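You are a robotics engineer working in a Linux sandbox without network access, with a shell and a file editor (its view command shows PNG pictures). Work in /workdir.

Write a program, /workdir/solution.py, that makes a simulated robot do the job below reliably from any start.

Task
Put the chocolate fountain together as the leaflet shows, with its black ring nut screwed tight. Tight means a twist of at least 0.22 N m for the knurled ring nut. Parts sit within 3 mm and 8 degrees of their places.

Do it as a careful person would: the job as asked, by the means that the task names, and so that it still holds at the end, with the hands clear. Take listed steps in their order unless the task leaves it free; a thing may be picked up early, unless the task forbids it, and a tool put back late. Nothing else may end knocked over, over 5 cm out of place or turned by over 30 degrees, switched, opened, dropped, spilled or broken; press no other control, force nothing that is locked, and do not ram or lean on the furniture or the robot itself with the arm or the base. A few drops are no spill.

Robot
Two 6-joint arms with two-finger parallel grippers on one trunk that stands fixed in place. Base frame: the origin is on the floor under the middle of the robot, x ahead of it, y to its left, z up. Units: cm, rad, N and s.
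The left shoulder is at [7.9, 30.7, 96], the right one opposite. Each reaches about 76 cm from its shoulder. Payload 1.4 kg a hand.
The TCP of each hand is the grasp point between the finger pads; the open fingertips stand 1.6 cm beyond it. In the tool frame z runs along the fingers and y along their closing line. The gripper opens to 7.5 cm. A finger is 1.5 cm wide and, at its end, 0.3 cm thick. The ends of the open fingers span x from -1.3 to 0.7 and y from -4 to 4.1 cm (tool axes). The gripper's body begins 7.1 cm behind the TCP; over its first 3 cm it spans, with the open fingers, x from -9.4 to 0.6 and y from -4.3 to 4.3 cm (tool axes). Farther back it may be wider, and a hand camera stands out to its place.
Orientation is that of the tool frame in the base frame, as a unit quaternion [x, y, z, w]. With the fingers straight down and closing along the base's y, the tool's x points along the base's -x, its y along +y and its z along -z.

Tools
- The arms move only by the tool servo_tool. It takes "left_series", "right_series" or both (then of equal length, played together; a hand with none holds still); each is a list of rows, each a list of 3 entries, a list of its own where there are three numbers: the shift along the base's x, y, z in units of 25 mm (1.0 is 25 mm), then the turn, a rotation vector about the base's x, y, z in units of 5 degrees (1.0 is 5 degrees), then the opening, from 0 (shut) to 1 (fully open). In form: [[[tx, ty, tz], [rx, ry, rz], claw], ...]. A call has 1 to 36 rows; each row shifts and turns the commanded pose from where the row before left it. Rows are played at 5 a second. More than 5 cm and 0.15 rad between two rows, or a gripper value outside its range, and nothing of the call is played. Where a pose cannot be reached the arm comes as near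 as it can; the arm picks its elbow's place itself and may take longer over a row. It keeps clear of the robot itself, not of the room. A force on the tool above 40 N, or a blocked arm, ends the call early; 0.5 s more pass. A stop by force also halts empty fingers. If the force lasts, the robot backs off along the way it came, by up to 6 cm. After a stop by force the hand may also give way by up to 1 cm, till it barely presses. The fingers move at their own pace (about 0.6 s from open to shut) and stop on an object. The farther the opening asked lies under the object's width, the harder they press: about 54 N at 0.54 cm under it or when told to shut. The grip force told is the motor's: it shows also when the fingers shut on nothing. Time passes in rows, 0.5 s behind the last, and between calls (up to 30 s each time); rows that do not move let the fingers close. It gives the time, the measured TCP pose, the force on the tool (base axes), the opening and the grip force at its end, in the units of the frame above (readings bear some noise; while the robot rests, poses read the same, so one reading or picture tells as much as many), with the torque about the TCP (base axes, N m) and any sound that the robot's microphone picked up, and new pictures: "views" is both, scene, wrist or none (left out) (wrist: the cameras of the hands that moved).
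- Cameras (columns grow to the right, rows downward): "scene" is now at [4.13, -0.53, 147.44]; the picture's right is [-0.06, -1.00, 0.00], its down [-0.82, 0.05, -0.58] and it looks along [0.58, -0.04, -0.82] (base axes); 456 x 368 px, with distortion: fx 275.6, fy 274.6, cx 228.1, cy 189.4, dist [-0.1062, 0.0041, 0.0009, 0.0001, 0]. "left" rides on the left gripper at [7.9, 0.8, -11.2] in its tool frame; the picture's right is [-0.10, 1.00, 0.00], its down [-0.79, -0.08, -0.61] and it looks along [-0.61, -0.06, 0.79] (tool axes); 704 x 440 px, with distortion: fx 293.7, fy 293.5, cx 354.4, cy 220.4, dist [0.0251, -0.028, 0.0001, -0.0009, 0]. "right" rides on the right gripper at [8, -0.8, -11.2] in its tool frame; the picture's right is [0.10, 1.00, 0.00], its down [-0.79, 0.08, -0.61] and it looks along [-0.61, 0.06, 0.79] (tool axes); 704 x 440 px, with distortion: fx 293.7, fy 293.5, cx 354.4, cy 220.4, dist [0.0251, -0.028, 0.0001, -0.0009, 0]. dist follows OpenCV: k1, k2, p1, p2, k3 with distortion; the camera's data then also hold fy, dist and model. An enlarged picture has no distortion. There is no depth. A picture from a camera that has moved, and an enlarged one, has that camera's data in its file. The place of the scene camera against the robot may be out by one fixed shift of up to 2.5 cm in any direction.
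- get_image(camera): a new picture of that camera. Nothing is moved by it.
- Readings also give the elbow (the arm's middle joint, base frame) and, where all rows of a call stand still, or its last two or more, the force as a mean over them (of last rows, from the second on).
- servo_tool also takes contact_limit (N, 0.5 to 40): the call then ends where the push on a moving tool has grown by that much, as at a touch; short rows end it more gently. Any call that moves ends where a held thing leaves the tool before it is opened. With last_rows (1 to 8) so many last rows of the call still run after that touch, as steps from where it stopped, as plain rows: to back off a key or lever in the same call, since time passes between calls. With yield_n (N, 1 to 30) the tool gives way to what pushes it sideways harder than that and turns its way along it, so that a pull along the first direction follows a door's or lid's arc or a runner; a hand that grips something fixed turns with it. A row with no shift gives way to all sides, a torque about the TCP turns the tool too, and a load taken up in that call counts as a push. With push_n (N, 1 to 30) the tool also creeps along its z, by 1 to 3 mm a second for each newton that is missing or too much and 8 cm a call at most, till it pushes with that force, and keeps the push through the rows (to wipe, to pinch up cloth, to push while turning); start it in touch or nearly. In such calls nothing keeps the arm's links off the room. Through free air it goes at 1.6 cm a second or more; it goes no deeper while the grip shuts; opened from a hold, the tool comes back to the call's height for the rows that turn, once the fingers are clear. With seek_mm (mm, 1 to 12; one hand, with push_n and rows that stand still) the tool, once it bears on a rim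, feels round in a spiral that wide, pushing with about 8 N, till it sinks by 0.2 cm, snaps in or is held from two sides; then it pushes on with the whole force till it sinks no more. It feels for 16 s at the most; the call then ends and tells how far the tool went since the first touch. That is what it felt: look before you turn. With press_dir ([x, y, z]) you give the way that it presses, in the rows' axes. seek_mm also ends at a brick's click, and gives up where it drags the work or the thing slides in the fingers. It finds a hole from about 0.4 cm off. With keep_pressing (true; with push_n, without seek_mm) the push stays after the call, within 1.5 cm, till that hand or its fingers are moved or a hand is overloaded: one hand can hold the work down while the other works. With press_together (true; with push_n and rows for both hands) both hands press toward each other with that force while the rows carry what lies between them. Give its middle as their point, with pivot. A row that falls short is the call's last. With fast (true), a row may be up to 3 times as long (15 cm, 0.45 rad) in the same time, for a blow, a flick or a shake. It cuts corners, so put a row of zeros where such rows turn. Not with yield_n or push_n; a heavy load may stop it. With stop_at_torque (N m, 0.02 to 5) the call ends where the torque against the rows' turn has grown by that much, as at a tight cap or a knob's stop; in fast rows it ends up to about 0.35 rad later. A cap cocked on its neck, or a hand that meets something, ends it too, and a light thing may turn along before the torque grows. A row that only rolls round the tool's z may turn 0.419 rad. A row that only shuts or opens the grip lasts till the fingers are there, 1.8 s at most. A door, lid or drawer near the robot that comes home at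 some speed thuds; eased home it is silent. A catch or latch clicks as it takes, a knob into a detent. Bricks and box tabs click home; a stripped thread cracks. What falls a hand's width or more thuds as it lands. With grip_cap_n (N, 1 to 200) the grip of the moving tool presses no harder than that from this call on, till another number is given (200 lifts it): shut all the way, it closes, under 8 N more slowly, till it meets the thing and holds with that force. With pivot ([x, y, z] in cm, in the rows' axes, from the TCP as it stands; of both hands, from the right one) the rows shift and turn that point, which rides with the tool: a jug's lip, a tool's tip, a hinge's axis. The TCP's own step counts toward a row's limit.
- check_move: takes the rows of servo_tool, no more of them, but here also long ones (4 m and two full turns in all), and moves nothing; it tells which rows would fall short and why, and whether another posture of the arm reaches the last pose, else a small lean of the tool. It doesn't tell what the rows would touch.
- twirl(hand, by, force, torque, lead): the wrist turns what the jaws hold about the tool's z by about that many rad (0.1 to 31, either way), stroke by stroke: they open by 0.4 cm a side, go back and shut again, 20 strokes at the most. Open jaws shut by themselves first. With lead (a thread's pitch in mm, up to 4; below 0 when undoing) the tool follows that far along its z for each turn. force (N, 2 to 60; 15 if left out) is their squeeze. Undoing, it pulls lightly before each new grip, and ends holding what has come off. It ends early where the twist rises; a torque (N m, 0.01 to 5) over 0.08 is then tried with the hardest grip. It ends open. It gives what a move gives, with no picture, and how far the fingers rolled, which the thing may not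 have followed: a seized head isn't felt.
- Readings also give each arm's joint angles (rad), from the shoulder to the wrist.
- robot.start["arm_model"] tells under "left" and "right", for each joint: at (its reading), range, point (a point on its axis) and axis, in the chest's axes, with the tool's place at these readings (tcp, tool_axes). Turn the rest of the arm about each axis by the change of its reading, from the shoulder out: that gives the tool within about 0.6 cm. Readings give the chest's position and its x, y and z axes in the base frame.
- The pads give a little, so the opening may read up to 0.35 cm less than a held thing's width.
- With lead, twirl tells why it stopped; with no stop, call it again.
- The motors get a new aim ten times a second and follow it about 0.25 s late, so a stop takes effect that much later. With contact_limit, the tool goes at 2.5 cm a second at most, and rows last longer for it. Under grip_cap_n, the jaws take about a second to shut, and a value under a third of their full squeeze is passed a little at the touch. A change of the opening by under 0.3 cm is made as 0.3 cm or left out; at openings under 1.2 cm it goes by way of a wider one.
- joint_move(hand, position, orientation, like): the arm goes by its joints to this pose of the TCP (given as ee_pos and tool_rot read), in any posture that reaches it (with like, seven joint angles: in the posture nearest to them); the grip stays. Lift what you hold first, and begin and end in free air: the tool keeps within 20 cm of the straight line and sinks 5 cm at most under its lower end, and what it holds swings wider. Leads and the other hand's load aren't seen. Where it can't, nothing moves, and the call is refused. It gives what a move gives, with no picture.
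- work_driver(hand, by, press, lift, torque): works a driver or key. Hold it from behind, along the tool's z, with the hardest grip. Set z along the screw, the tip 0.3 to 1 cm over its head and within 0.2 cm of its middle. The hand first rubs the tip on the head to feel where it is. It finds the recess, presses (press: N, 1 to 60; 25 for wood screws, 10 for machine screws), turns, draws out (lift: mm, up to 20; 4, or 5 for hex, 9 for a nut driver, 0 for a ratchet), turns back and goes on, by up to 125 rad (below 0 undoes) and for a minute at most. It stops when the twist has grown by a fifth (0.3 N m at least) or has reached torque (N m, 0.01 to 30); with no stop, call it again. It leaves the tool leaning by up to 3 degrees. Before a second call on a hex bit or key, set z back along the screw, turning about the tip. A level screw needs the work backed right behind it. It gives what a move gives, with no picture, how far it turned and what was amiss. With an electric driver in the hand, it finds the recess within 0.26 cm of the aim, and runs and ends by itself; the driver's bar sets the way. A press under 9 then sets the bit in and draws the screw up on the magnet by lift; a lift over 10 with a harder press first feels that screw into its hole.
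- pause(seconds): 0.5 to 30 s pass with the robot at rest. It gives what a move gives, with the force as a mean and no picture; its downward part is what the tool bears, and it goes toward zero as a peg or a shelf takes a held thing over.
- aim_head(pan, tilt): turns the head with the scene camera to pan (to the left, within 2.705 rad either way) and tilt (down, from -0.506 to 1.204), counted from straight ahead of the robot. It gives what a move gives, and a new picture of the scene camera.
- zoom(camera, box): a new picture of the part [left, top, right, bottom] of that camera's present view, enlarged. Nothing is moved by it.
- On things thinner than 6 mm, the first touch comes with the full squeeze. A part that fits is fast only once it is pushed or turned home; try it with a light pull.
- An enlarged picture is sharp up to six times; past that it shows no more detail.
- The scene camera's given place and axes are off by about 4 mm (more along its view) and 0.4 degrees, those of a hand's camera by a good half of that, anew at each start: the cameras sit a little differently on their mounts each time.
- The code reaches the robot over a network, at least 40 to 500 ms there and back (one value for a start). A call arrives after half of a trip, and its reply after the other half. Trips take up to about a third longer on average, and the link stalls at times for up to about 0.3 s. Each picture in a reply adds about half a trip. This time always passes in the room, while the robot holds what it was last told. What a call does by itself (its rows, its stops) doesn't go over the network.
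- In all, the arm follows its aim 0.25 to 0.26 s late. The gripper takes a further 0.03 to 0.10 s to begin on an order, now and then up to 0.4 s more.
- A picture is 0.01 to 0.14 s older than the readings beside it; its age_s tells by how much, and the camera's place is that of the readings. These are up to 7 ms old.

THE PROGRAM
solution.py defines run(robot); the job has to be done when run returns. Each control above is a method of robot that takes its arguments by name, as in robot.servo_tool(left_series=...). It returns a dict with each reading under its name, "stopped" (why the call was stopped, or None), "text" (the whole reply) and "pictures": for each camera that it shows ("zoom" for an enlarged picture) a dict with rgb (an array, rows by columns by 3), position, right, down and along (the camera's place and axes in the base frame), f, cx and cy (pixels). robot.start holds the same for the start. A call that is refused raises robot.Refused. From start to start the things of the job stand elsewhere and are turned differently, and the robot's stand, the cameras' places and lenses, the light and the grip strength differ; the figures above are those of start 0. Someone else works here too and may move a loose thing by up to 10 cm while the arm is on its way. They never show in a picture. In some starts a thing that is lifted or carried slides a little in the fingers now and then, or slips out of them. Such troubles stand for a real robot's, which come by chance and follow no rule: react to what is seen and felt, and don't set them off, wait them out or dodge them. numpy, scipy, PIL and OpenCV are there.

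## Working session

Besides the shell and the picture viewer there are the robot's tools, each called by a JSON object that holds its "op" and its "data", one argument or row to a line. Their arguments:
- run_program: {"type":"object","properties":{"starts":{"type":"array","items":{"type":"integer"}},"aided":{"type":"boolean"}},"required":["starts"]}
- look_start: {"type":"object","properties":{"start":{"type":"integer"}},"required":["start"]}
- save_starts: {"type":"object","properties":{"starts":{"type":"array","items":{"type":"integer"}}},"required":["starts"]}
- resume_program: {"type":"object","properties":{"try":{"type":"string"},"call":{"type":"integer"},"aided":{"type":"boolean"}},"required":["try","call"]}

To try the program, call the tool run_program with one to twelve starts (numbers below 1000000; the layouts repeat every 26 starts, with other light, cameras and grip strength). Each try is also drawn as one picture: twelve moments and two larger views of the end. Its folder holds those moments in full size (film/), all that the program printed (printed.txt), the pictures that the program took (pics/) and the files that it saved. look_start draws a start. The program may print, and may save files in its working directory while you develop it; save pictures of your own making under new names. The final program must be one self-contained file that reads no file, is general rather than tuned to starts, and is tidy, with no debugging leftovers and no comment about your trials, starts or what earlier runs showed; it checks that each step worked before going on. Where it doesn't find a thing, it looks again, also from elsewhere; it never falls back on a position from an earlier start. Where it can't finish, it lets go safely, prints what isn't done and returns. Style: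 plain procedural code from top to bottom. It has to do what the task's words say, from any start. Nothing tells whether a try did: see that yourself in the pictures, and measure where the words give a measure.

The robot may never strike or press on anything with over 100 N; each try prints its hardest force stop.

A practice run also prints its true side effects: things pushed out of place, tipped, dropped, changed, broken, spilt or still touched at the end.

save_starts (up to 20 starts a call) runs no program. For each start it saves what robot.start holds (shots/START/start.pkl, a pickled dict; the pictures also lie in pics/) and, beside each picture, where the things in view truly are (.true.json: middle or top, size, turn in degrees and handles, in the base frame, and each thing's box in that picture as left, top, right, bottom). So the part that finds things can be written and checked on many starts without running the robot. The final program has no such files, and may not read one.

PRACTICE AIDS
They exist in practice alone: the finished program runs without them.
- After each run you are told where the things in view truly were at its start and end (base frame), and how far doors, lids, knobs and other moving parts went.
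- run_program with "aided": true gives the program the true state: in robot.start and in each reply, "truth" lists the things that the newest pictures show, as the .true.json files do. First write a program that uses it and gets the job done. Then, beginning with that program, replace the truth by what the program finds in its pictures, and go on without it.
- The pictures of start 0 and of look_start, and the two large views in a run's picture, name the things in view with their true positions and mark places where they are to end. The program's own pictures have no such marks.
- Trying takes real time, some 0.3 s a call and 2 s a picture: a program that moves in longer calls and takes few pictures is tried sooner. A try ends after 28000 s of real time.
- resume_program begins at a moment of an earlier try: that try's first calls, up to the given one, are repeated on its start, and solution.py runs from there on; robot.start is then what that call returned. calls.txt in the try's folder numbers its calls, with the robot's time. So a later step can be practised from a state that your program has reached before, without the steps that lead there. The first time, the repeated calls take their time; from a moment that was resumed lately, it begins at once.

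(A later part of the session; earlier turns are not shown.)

{"op": "run_program", "data": {
  "starts": [192,193,194,195,196,197,198,199,200,201,202,203]
}}

```text
start 192: the program ran to its end; ended at 1024 s after 667 calls; force stops 0; side effects: none; picture: runs/071_start192/film.png
truly, at the start (base frame, cm): fountain base middle [50.9, 17.5, 78.3], turned -14.0 degrees; fountain basin middle [55.0, 54.4, 76.7], turned -175.0 degrees; fountain auger middle [51.7, -18.2, 82.8], turned -90.0 degrees; fountain column middle [72.2, -20.7, 82.1], turned -91.0 degrees; large fountain tier middle [64.6, -2.4, 76.9], turned 47.0 degrees; medium fountain tier middle [38.9, -6.2, 77.1], turned -91.0 degrees; small fountain tier middle [35.5, -19.1, 77.1], turned 93.0 degrees; fountain crown middle [40.4, 43.6, 76.6], turned -144.0 degrees; knurled ring nut middle [57.2, 37.5, 75.8], turned 82.0 degrees; green draining board middle [51.2, 47.0, 74.5], turned -85.0 degrees
truly, at the end (base frame, cm): fountain base middle [50.8, 17.5, 78.3], turned -14.0 degrees; fountain basin middle [51.0, 17.7, 81.9], turned 144.0 degrees; fountain auger middle [50.9, 17.8, 88.0], turned -19.0 degrees; fountain column middle [50.9, 17.8, 88.3], turned -54.0 degrees; large fountain tier middle [51.0, 17.7, 86.5], turned 49.0 degrees; medium fountain tier middle [51.0, 17.8, 89.7], turned -59.0 degrees; small fountain tier middle [51.0, 17.8, 92.9], turned 136.0 degrees; fountain crown middle [51.0, 17.7, 96.6], turned 176.0 degrees; knurled ring nut middle [50.9, 17.8, 81.4], turned 65.0 degrees
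crown: the left camera does not find the crown
The fountain is together and its nut is tight.

start 193: the program ran to its end; ended at 1115 s after 654 calls; force stops 0; side effects: none; picture: runs/071_start193/film.png
truly, at the start (base frame, cm): fountain base middle [56.1, 13.6, 78.3], turned 92.0 degrees; fountain basin middle [57.9, 37.9, 76.7], turned 78.0 degrees; fountain auger middle [51.4, -19.8, 82.8], turned -90.0 degrees; fountain column middle [76.6, -18.3, 82.1], turned 100.0 degrees; large fountain tier middle [63.9, -7.4, 77.1], turned 16.0 degrees; medium fountain tier middle [37.4, -1.1, 76.9], turned 139.0 degrees; small fountain tier middle [42.4, -16.8, 77.1], turned 101.0 degrees; fountain crown middle [43.5, 55.8, 76.3], turned -141.0 degrees; knurled ring nut middle [38.1, 37.7, 75.8], turned 162.0 degrees; green peg board middle [49.9, -12.3, 75.3], turned -90.0 degrees; green draining board middle [50.2, 43.3, 74.5], turned -77.0 degrees
truly, at the end (base frame, cm): fountain base middle [56.1, 13.6, 78.3], turned 91.0 degrees; fountain basin middle [55.7, 13.5, 81.9], turned 48.0 degrees; fountain auger middle [55.8, 13.6, 88.0], turned -29.0 degrees; fountain column middle [55.8, 13.6, 88.3], turned 134.0 degrees; large fountain tier middle [55.8, 13.5, 86.5], turned 31.0 degrees; medium fountain tier middle [55.8, 13.6, 89.7], turned 166.0 degrees; small fountain tier middle [55.9, 13.5, 92.9], turned 134.0 degrees; fountain crown middle [55.7, 13.5, 96.6], turned 143.0 degrees; knurled ring nut middle [55.8, 13.6, 81.4], turned 111.0 degrees
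The fountain is together and its nut is tight.

start 194: the program ran to its end; ended at 1099 s after 628 calls; force stops 0; side effects: none; picture: runs/071_start194/film.png
truly, at the start (base frame, cm): fountain base middle [44.7, 11.8, 78.3], turned 60.0 degrees; fountain basin middle [50.8, 37.6, 76.7], turned 80.0 degrees; fountain auger middle [45.9, -23.1, 82.8], turned -93.0 degrees; fountain column middle [66.7, -20.3, 82.1], turned -118.0 degrees; large fountain tier middle [58.7, -7.4, 76.9], turned -94.0 degrees; medium fountain tier middle [31.9, -22.8, 77.1], turned -141.0 degrees; small fountain tier middle [54.8, -29.9, 76.9], turned -38.0 degrees; fountain crown middle [30.1, 47.1, 76.6], turned 145.0 degrees; knurled ring nut middle [29.6, 29.0, 75.6], turned 23.0 degrees; green draining board middle [44.6, 37.8, 74.5], turned -85.0 degrees
truly, at the end (base frame, cm): fountain base middle [44.7, 11.8, 78.3], turned 59.0 degrees; fountain basin middle [44.5, 12.0, 81.9], turned 42.0 degrees; fountain auger middle [44.4, 12.0, 88.0], turned -61.0 degrees; fountain column middle [44.5, 12.0, 88.3], turned -90.0 degrees; large fountain tier middle [44.5, 12.0, 86.5], turned -81.0 degrees; medium fountain tier middle [44.5, 12.0, 89.7], turned -102.0 degrees; small fountain tier middle [44.5, 12.0, 92.9], turned 55.0 degrees; fountain crown middle [44.4, 12.0, 96.6], turned 62.0 degrees; knurled ring nut middle [44.4, 12.0, 81.4], turned 76.0 degrees
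The fountain is together and its nut is tight.

start 195: the program ran to its end; ended at 1229 s after 643 calls; force stops 0; side effects: none; picture: runs/071_start195/film.png
truly, at the start (base frame, cm): fountain base middle [47.2, 4.7, 78.3], turned -73.0 degrees; fountain basin middle [50.8, 41.2, 76.7], turned 160.0 degrees; fountain auger middle [44.5, -33.7, 82.8], turned -90.0 degrees; fountain column middle [66.0, -10.1, 82.1], turned 164.0 degrees; large fountain tier middle [55.3, -26.5, 77.1], turned 103.0 degrees; medium fountain tier middle [31.2, -18.7, 77.1], turned -160.0 degrees; small fountain tier middle [29.9, -34.2, 77.1], turned 12.0 degrees; fountain crown middle [33.5, 34.6, 76.6], turned -104.0 degrees; knurled ring nut middle [34.9, 25.3, 75.8], turned -90.0 degrees; green peg board middle [43.0, -26.2, 75.3], turned -90.0 degrees; green draining board middle [47.0, 33.0, 74.5], turned -104.0 degrees
truly, at the end (base frame, cm): fountain base middle [47.2, 4.7, 78.3], turned -74.0 degrees; fountain basin middle [47.5, 4.8, 81.9], turned 109.0 degrees; fountain auger middle [47.5, 4.8, 88.0], turned -18.0 degrees; fountain column middle [47.5, 4.8, 88.3], turned -172.0 degrees; large fountain tier middle [47.5, 4.8, 86.5], turned 139.0 degrees; medium fountain tier middle [47.6, 4.8, 89.7], turned -129.0 degrees; small fountain tier middle [47.5, 4.9, 92.9], turned 119.0 degrees; fountain crown middle [47.5, 4.8, 96.6], turned 159.0 degrees; knurled ring nut middle [47.5, 4.8, 81.4], turned -131.0 degrees
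The fountain is together and its nut is tight.

start 196: the program ran to its end; ended at 1029 s after 674 calls; force stops 0; side effects: none; picture: runs/071_start196/film.png
truly, at the start (base frame, cm): fountain base middle [46.9, 14.4, 78.3], turned -89.0 degrees; fountain basin middle [55.6, 53.9, 76.7], turned -113.0 degrees; fountain auger middle [53.8, -21.1, 82.8], turned -92.0 degrees; fountain column middle [66.4, -19.2, 83.1], turned -3.0 degrees; large fountain tier middle [61.1, -4.9, 77.1], turned 52.0 degrees; medium fountain tier middle [37.9, -2.0, 76.7], turned 155.0 degrees; small fountain tier middle [35.5, -20.9, 76.8], turned 92.0 degrees; fountain crown middle [35.2, 55.4, 76.2], turned -136.0 degrees; knurled ring nut middle [37.0, 35.9, 75.8], turned -51.0 degrees; green draining board middle [50.1, 43.4, 74.5], turned -86.0 degrees
truly, at the end (base frame, cm): fountain base middle [46.9, 14.5, 78.3], turned -90.0 degrees; fountain basin middle [47.3, 14.4, 81.9], turned -153.0 degrees; fountain auger middle [47.2, 14.5, 88.0], turned -33.0 degrees; fountain column middle [47.2, 14.5, 88.3], turned 38.0 degrees; large fountain tier middle [47.3, 14.4, 86.5], turned 53.0 degrees; medium fountain tier middle [47.3, 14.4, 89.7], turned 179.0 degrees; small fountain tier middle [47.3, 14.4, 92.9], turned 165.0 degrees; fountain crown middle [47.2, 14.4, 96.6], turned 149.0 degrees; knurled ring nut middle [47.2, 14.5, 81.4], turned -121.0 degrees
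basin: the left camera does not find the basin
The fountain is together and its nut is tight.

start 197: the program ran to its end; ended at 1104 s after 687 calls; force stops 0; side effects: none; picture: runs/071_start197/film.png
truly, at the start (base frame, cm): fountain base middle [37.0, 10.9, 78.3], turned 12.0 degrees; fountain basin middle [41.6, 47.1, 76.7], turned 177.0 degrees; fountain auger middle [42.6, -25.0, 82.8], turned -90.0 degrees; fountain column middle [54.2, -20.2, 83.1], turned 135.0 degrees; large fountain tier middle [57.9, -6.8, 76.7], turned -91.0 degrees; medium fountain tier middle [36.7, -10.5, 77.1], turned -113.0 degrees; small fountain tier middle [26.6, -23.8, 77.1], turned -103.0 degrees; fountain crown middle [27.4, 52.4, 76.3], turned -2.0 degrees; knurled ring nut middle [26.1, 42.9, 75.8], turned 120.0 degrees; green peg board middle [41.1, -17.5, 75.3], turned -90.0 degrees; green draining board middle [39.7, 38.3, 74.5], turned -95.0 degrees
truly, at the end (base frame, cm): fountain base middle [37.0, 10.9, 78.3], turned 11.0 degrees; fountain basin middle [36.9, 11.2, 81.9], turned 115.0 degrees; fountain auger middle [37.0, 11.1, 88.0], turned -49.0 degrees; fountain column middle [37.0, 11.2, 88.3], turned 176.0 degrees; large fountain tier middle [37.0, 11.1, 86.5], turned -62.0 degrees; medium fountain tier middle [37.0, 11.1, 89.7], turned -88.0 degrees; small fountain tier middle [37.0, 11.1, 92.9], turned -55.0 degrees; fountain crown middle [37.0, 11.1, 96.6], turned -113.0 degrees; knurled ring nut middle [37.0, 11.1, 81.4], turned 30.0 degrees; green draining board middle [39.7, 38.3, 74.5], turned -95.0 degrees
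medium tier: the left camera does not find the medium tier
The fountain is together and its nut is tight.

start 198: the program ran to its end; ended at 2463 s after 1871 calls; force stops 0; side effects: none; picture: runs/071_start198/film.png
truly, at the start (base frame, cm): fountain base middle [50.5, 9.6, 78.3], turned -90.0 degrees; fountain basin middle [48.1, 28.6, 76.7], turned -97.0 degrees; fountain auger middle [44.6, -25.1, 82.8], turned -93.0 degrees; fountain column middle [68.2, -26.1, 82.1], turned 25.0 degrees; large fountain tier middle [56.1, -8.5, 76.9], turned 137.0 degrees; medium fountain tier middle [30.1, -6.8, 76.9], turned -35.0 degrees; small fountain tier middle [34.6, -26.8, 77.1], turned -119.0 degrees; fountain crown middle [38.9, 45.2, 76.6], turned -167.0 degrees; knurled ring nut middle [29.7, 43.8, 75.8], turned -111.0 degrees; green peg board middle [43.5, -17.5, 75.3], turned -93.0 degrees; green draining board middle [43.4, 36.9, 74.5], turned -92.0 degrees
truly, at the end (base frame, cm): fountain base middle [50.5, 9.6, 78.3], turned -90.0 degrees; fountain basin middle [50.8, 9.5, 81.9], turned -114.0 degrees; fountain auger middle [50.8, 9.6, 88.0], turned -30.0 degrees; fountain column middle [50.8, 9.6, 88.3], turned 47.0 degrees; large fountain tier middle [50.9, 9.6, 86.5], turned 145.0 degrees; medium fountain tier middle [50.9, 9.7, 89.7], turned -17.0 degrees; small fountain tier middle [50.8, 9.7, 92.9], turned -31.0 degrees; fountain crown middle [50.8, 9.6, 96.6], turned -75.0 degrees; knurled ring nut middle [50.8, 9.6, 81.4], turned 162.0 degrees; green draining board middle [43.4, 36.9, 74.5], turned -92.0 degrees
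medium tier: the left arm was stopped: stopped in row 9 (left hand): the held thing left the tool; the commanded pose is now the measured one
small tier: the left arm was stopped: stopped in row 6 (left hand): the held thing left the tool; the commanded pose is now the measured one
crown: the left arm was stopped: stopped in row 5 (left hand): the held thing left the tool; the commanded pose is now the measured one
crown: no hand can bring the crown to its seat
crown: no hand can bring the crown to its seat
crown: no hand can bring the crown to its seat
crown: no hand can bring the crown to its seat
crown: the right arm was stopped: stopped in row 5 (right hand): the held thing left the tool; the commanded pose is now the measured one
The fountain is together and its nut is tight.

start 199: the program ran to its end; ended at 973 s after 623 calls; force stops 0; side effects: none; picture: runs/071_start199/film.png
truly, at the start (base frame, cm): fountain base middle [53.4, 17.1, 78.3], turned -126.0 degrees; fountain basin middle [56.5, 47.4, 76.7], turned -176.0 degrees; fountain auger middle [52.5, -18.9, 82.8], turned -90.0 degrees; fountain column middle [70.6, -14.3, 82.1], turned -89.0 degrees; large fountain tier middle [58.5, -6.4, 77.1], turned -90.0 degrees; medium fountain tier middle [40.0, -2.5, 77.1], turned -135.0 degrees; small fountain tier middle [42.0, -21.6, 77.1], turned -179.0 degrees; fountain crown middle [37.6, 54.7, 76.6], turned -151.0 degrees; knurled ring nut middle [36.6, 33.5, 75.7], turned -121.0 degrees; green draining board middle [51.4, 43.8, 74.5], turned -86.0 degrees; green peg board middle [51.0, -11.4, 75.3], turned -90.0 degrees
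truly, at the end (base frame, cm): fountain base middle [53.4, 17.2, 78.3], turned -127.0 degrees; fountain basin middle [53.6, 16.9, 81.9], turned 142.0 degrees; fountain auger middle [53.6, 17.0, 88.0], turned -66.0 degrees; fountain column middle [53.7, 17.0, 88.3], turned -58.0 degrees; large fountain tier middle [53.7, 16.9, 86.5], turned -71.0 degrees; medium fountain tier middle [53.7, 16.9, 89.7], turned -107.0 degrees; small fountain tier middle [53.7, 17.0, 92.9], turned -141.0 degrees; fountain crown middle [53.7, 16.9, 96.6], turned 156.0 degrees; knurled ring nut middle [53.6, 17.0, 81.4], turned 178.0 degrees
The fountain is together and its nut is tight.

start 200: the program ran to its end; ended at 1044 s after 620 calls; force stops 0; side effects: none; picture: runs/071_start200/film.png
truly, at the start (base frame, cm): fountain base middle [39.4, 4.0, 78.3], turned 79.0 degrees; fountain basin middle [52.9, 27.1, 76.7], turned -91.0 degrees; fountain auger middle [50.2, -34.0, 82.8], turned -85.0 degrees; fountain column middle [62.0, -31.3, 83.1], turned 139.0 degrees; large fountain tier middle [54.8, -15.5, 77.1], turned -160.0 degrees; medium fountain tier middle [33.6, -15.0, 76.7], turned 170.0 degrees; small fountain tier middle [37.0, -32.0, 77.1], turned -73.0 degrees; fountain crown middle [33.9, 28.3, 76.6], turned -140.0 degrees; knurled ring nut middle [37.8, 41.8, 75.4], turned 179.0 degrees; green draining board middle [48.1, 27.2, 74.5], turned -91.0 degrees; green peg board middle [48.1, -26.7, 75.3], turned -85.0 degrees
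truly, at the end (base frame, cm): fountain base middle [39.3, 4.0, 78.3], turned 77.0 degrees; fountain basin middle [39.0, 4.0, 81.9], turned -128.0 degrees; fountain auger middle [39.0, 4.1, 88.0], turned 15.0 degrees; fountain column middle [39.0, 4.0, 88.3], turned -173.0 degrees; large fountain tier middle [39.0, 4.1, 86.5], turned -129.0 degrees; medium fountain tier middle [39.0, 4.0, 89.7], turned 143.0 degrees; small fountain tier middle [39.0, 4.0, 92.9], turned 5.0 degrees; fountain crown middle [39.0, 4.0, 96.6], turned -117.0 degrees; knurled ring nut middle [39.0, 4.1, 81.4], turned 57.0 degrees
The fountain is together and its nut is tight.

start 201: the program ran to its end; ended at 1123 s after 645 calls; force stops 0; side effects: none; picture: runs/071_start201/film.png
truly, at the start (base frame, cm): fountain base middle [36.4, 5.4, 78.3], turned -147.0 degrees; fountain basin middle [43.3, 46.2, 76.7], turned 8.0 degrees; fountain auger middle [40.4, -31.0, 82.8], turned -90.0 degrees; fountain column middle [53.1, -30.7, 83.1], turned -7.0 degrees; large fountain tier middle [48.1, -16.7, 77.1], turned -49.0 degrees; medium fountain tier middle [26.9, -21.9, 77.1], turned -4.0 degrees; small fountain tier middle [29.0, -35.4, 77.1], turned -134.0 degrees; fountain crown middle [27.5, 43.5, 76.6], turned 63.0 degrees; knurled ring nut middle [26.2, 33.5, 75.6], turned 95.0 degrees; green peg board middle [38.8, -23.5, 75.3], turned -90.0 degrees; green draining board middle [41.7, 37.3, 74.5], turned -83.0 degrees
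truly, at the end (base frame, cm): fountain base middle [36.6, 5.7, 78.3], turned -151.0 degrees; fountain basin middle [36.8, 5.5, 81.9], turned -66.0 degrees; fountain auger middle [36.7, 5.5, 88.0], turned -35.0 degrees; fountain column middle [36.7, 5.5, 88.3], turned 41.0 degrees; large fountain tier middle [36.8, 5.5, 86.5], turned -5.0 degrees; medium fountain tier middle [36.8, 5.5, 89.7], turned 37.0 degrees; small fountain tier middle [36.8, 5.6, 92.9], turned -4.0 degrees; fountain crown middle [36.7, 5.5, 96.6], turned -63.0 degrees; knurled ring nut middle [36.8, 5.5, 81.4], turned 116.0 degrees; green draining board middle [41.7, 37.3, 74.5], turned -83.0 degrees
The fountain is together and its nut is tight.

start 202: the program ran to its end; ended at 1000 s after 679 calls; force stops 0; side effects: none; picture: runs/071_start202/film.png
truly, at the start (base frame, cm): fountain base middle [42.5, 10.4, 78.3], turned -158.0 degrees; fountain basin middle [53.9, 45.8, 76.7], turned 76.0 degrees; fountain auger middle [52.6, -25.0, 82.8], turned -90.0 degrees; fountain column middle [71.1, -5.1, 82.1], turned -82.0 degrees; large fountain tier middle [58.6, -12.5, 77.1], turned -90.0 degrees; medium fountain tier middle [35.6, -8.6, 76.8], turned -125.0 degrees; small fountain tier middle [44.0, -27.3, 77.1], turned 120.0 degrees; fountain crown middle [38.6, 50.8, 76.3], turned -82.0 degrees; knurled ring nut middle [37.0, 26.0, 75.6], turned 142.0 degrees; green draining board middle [50.6, 37.4, 74.5], turned -89.0 degrees; green peg board middle [51.1, -17.5, 75.3], turned -90.0 degrees
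truly, at the end (base frame, cm): fountain base middle [42.4, 10.5, 78.3], turned -158.0 degrees; fountain basin middle [42.5, 10.1, 81.9], turned 37.0 degrees; fountain auger middle [42.5, 10.2, 88.0], turned -39.0 degrees; fountain column middle [42.6, 10.3, 88.3], turned -29.0 degrees; large fountain tier middle [42.6, 10.3, 86.5], turned -59.0 degrees; medium fountain tier middle [42.5, 10.3, 89.7], turned -145.0 degrees; small fountain tier middle [42.6, 10.2, 92.9], turned 127.0 degrees; fountain crown middle [42.6, 10.2, 96.6], turned -158.0 degrees; knurled ring nut middle [42.6, 10.2, 81.4], turned 1.0 degrees
small tier: the right arm was stopped: stopped in row 5 (right hand): the held thing left the tool; the commanded pose is now the measured one
The fountain is together and its nut is tight.

start 203: the program ran to its end; ended at 1157 s after 686 calls; force stops 0; side effects: none; picture: runs/071_start203/film.png
truly, at the start (base frame, cm): fountain base middle [47.0, 22.6, 78.3], turned 90.0 degrees; fountain basin middle [50.7, 49.8, 76.7], turned -95.0 degrees; fountain auger middle [48.5, -15.9, 82.8], turned -88.0 degrees; fountain column middle [61.0, -11.9, 83.1], turned 66.0 degrees; large fountain tier middle [61.7, 0.9, 76.8], turned 83.0 degrees; medium fountain tier middle [30.7, -1.3, 77.0], turned -23.0 degrees; small fountain tier middle [30.6, -14.8, 76.9], turned -15.0 degrees; fountain crown middle [37.5, 60.9, 76.6], turned -51.0 degrees; knurled ring nut middle [30.5, 52.2, 75.7], turned -40.0 degrees; green draining board middle [45.9, 50.2, 74.5], turned -95.0 degrees; green peg board middle [46.8, -8.4, 75.3], turned -88.0 degrees
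truly, at the end (base frame, cm): fountain base middle [46.9, 22.7, 78.3], turned 88.0 degrees; fountain basin middle [46.7, 22.7, 81.9], turned -125.0 degrees; fountain auger middle [46.6, 22.7, 88.0], turned -36.0 degrees; fountain column middle [46.6, 22.7, 88.3], turned 60.0 degrees; large fountain tier middle [46.7, 22.7, 86.5], turned 51.0 degrees; medium fountain tier middle [46.7, 22.7, 89.7], turned 49.0 degrees; small fountain tier middle [46.7, 22.7, 92.9], turned 70.0 degrees; fountain crown middle [46.6, 22.6, 96.6], turned -107.0 degrees; knurled ring nut middle [46.6, 22.7, 81.4], turned -131.0 degrees; green draining board middle [45.9, 50.2, 74.5], turned -95.0 degrees
large tier: the left arm was stopped: stopped in row 11 (left hand): the held thing left the tool; the commanded pose is now the measured one
The fountain is together and its nut is tight.
```

```bash
cd /workdir; cmp solution.py tmp/final_070.py && echo "solution.py = tested build"; cmp solution.py runs/071_start198/solution.py && echo "same as run 071"; ls runs/071_start198/film; for s in $(seq 192 203); do echo "== $s"; cat runs/071_start$s/printed.txt | cut -c1-110; done
```

```text
solution.py = tested build
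same as run 071
00_0s.png
01_103s.png
02_219s.png
03_445s.png
04_840s.png
05_1149s.png
06_1375s.png
07_1645s.png
08_1974s.png
09_2105s.png
10_2287s.png
11_2463s.png
== 192
crown: the left camera does not find the crown
The fountain is together and its nut is tight.
== 193
The fountain is together and its nut is tight.
== 194
The fountain is together and its nut is tight.
== 195
The fountain is together and its nut is tight.
== 196
basin: the left camera does not find the basin
The fountain is together and its nut is tight.
== 197
medium tier: the left camera does not find the medium tier
The fountain is together and its nut is tight.
== 198
medium tier: the left arm was stopped: stopped in row 9 (left hand): the held thing left the tool; the command
small tier: the left arm was stopped: stopped in row 6 (left hand): the held thing left the tool; the commande
crown: the left arm was stopped: stopped in row 5 (left hand): the held thing left the tool; the commanded pos
crown: no hand can bring the crown to its seat
crown: no hand can bring the crown to its seat
crown: no hand can bring the crown to its seat
crown: no hand can bring the crown to its seat
crown: the right arm was stopped: stopped in row 5 (right hand): the held thing left the tool; the commanded p
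The fountain is together and its nut is tight.
== 199
The fountain is together and its nut is tight.
== 200
The fountain is together and its nut is tight.
== 201
The fountain is together and its nut is tight.
== 202
small tier: the right arm was stopped: stopped in row 5 (right hand): the held thing left the tool; the comman
The fountain is together and its nut is tight.
== 203
large tier: the left arm was stopped: stopped in row 11 (left hand): the held thing left the tool; the command
The fountain is together and its nut is tight.
```

View /workdir/runs/071_start198/film.png

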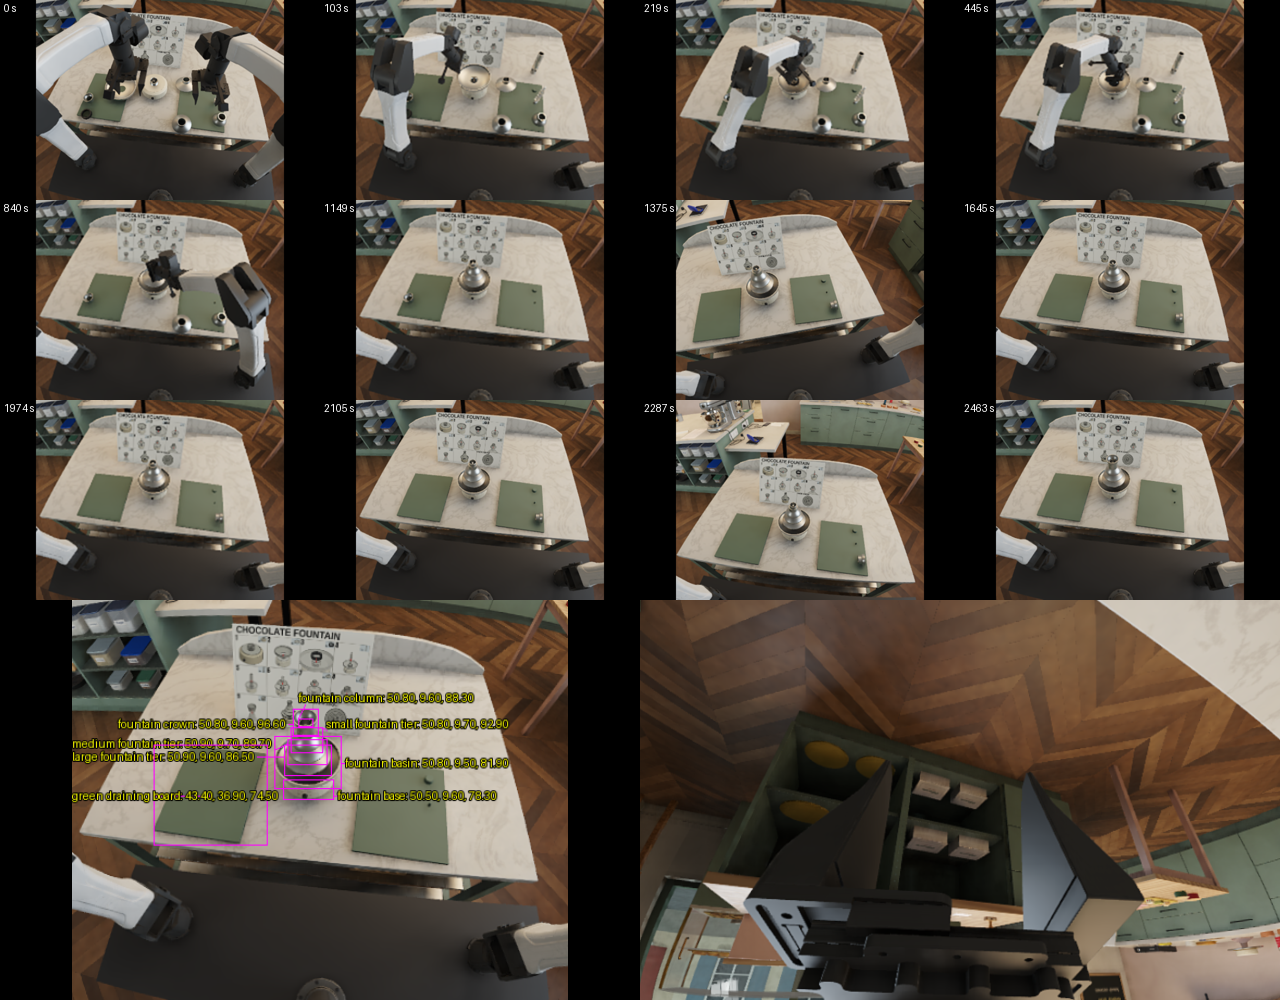

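```bash
cd /workdir; python - <<'EOF'
import glob, cv2, numpy as np
tiles=[]
for s in range(192,204):
    f=sorted(glob.glob(f'runs/071_start{s}/film/*.png'))[-1]
    im=cv2.resize(cv2.imread(f),(400,323)); cv2.putText(im,str(s),(6,24),0,0.8,(0,255,255),2); tiles.append(im)
cv2.imwrite('tmp/ends_071.png',np.vstack([np.hstack(tiles[i:i+4]) for i in (0,4,8)]))
EOF
awk 'length>120' solution.py | wc -l; grep -n -i "truth\|open(\|dbg\|pickle\|note(\|start [0-9]\|trial" solution.py; grep -n "^import\|^from" solution.py; grep -n "#" solution.py | cut -c1-170
```

```text
0
7:from itertools import combinations, product
8:from types import SimpleNamespace
10:import cv2
11:import numpy as np
12:from scipy.spatial.transform import Rotation
25:# Half cross-sections as corners (radius, height, shows as an edge), counter-clockwise.
43:PATTERNED = ("auger", "nut")  # the parts whose turn about their own axis shows
52:# ---------------------------------------------------------------- geometry
142:# ---------------------------------------------------------------- the arms
209:# ---------------------------------------------------------------- edges of the parts
286:# ---------------------------------------------------------------- finding a part in a picture
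320:    # A rim seen edge-on heaps its points on one line, which must not count many times over.
407:    # The score of the edges that run in the worst matched direction is low where a straight line passes for a part.
449:        # Its outline is faint beside its reflections, and little of it tells its height.
457:# ---------------------------------------------------------------- what is known of arms and parts
459:# One Kalman filter holds six joint offsets and a shift for each arm, and a nudge for each part.
590:        error[2, 2] += 0.3 ** 2  # without its dark mouth, little tells how high it stands
611:# ---------------------------------------------------------------- looking
669:        # The farther an arm is from where it was last seen, the less its known errors hold.
689:# ---------------------------------------------------------------- moving
860:# ---------------------------------------------------------------- searching the table
862:# The tilt of each part's axis when it lies on its side.
1048:        # It may have dropped into its seat.
1069:# ---------------------------------------------------------------- choosing a grip
1071:# Height of the fingertips on the part, its width there, and the least, best and greatest tilt of the fingers.
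1076:ROCKS = ("basin", "crown")  # held by a slanting wall; the pads set the other parts square between them
1077:# Height of each part on the base: in its seat, and where it first meets what it goes onto.
1130:    askew = 2.5 * abs(tool[1][2, 1]) * (name == "nut")  # level fingers still get a nut that slips off its prop
1132:    # A part that has to be taken anew is better approached from elsewhere.
1169:        tilt = LYING[name] + 0.4 * (name == "crown")  # a crown that is being turned over may tip the last bit
1210:# ---------------------------------------------------------------- taking a part
1283:            loosen(job, name, 0, 0, 0.15, 0.3, HEIGHT[name] / 2)  # from afar its lean and turn are easily misjudged
1332:# ---------------------------------------------------------------- setting it down
1421:        # Take the push off, but leave what the joints' friction needs if the part is on its way again.
1441:    enough = {"nut": 1.35, "column": 2.7}.get(name, 0.7)  # the column slides into the neck by itself
1442:    # The arm gives way outward as it presses, so the close-fitting nut is aimed a little short.
1535:# ---------------------------------------------------------------- the ring nut
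1537:STIFF = 0.18  # N m beyond the joints' friction, at which a stroke stops
1538:TIGHT = 0.40  # N m as read: the 0.22 that is asked, the joints' friction and a margin
1623:            # Stiff while it is still high: it is cocked, so undo it and begin anew.
1636:# ---------------------------------------------------------------- the whole job
```

View /workdir/tmp/ends_071.png

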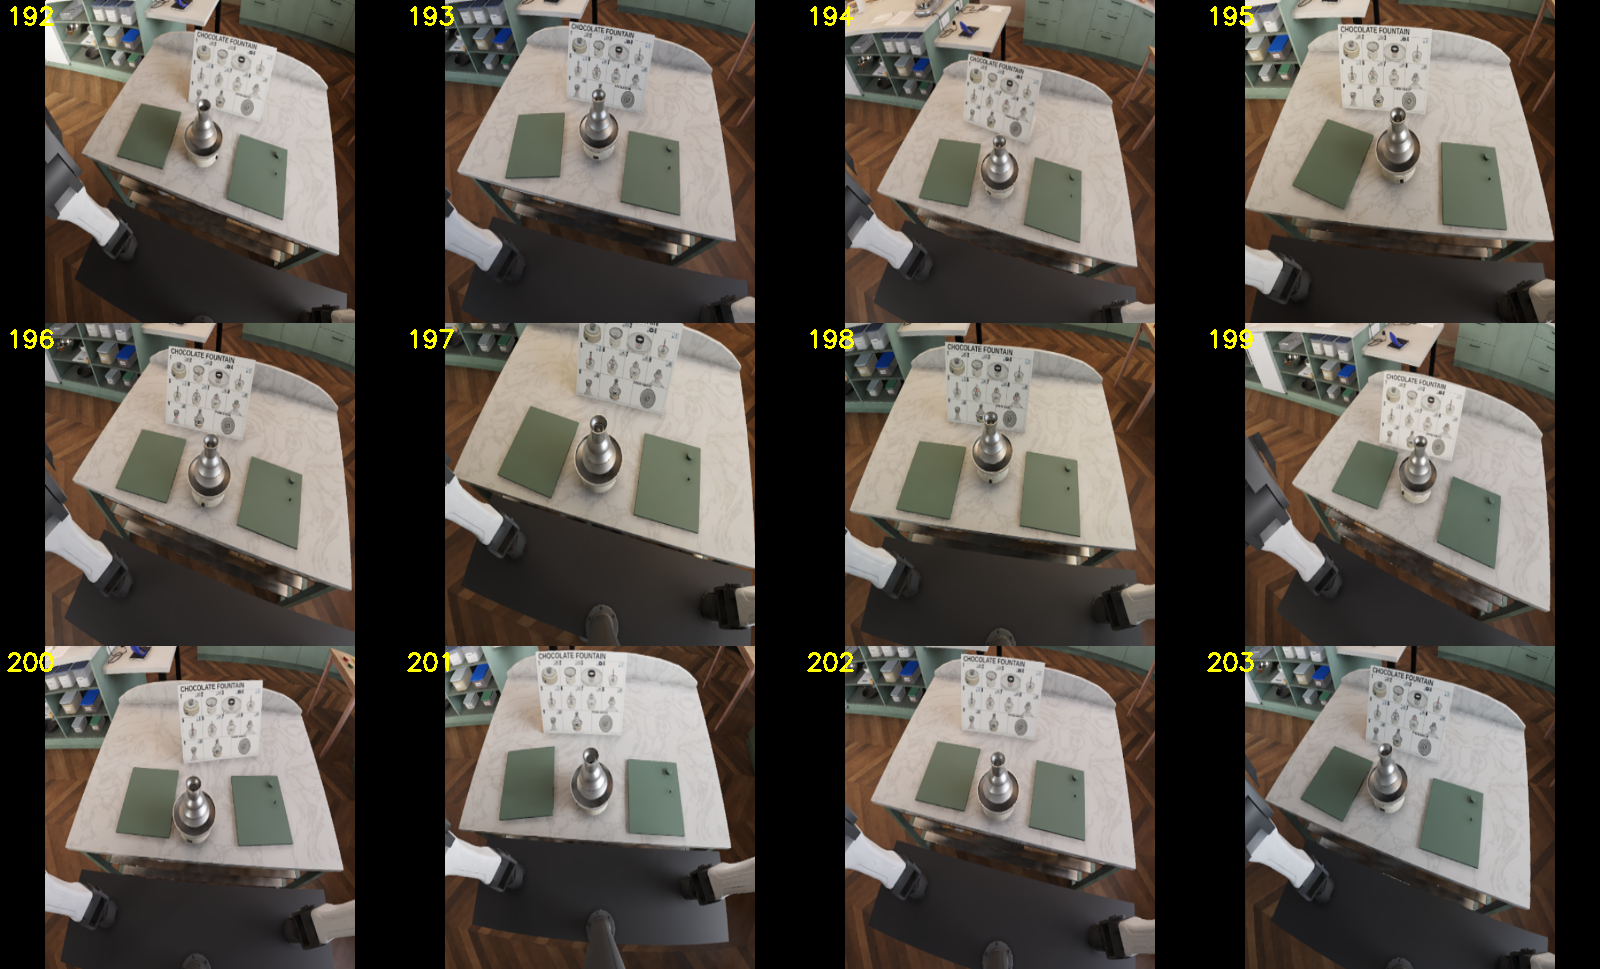

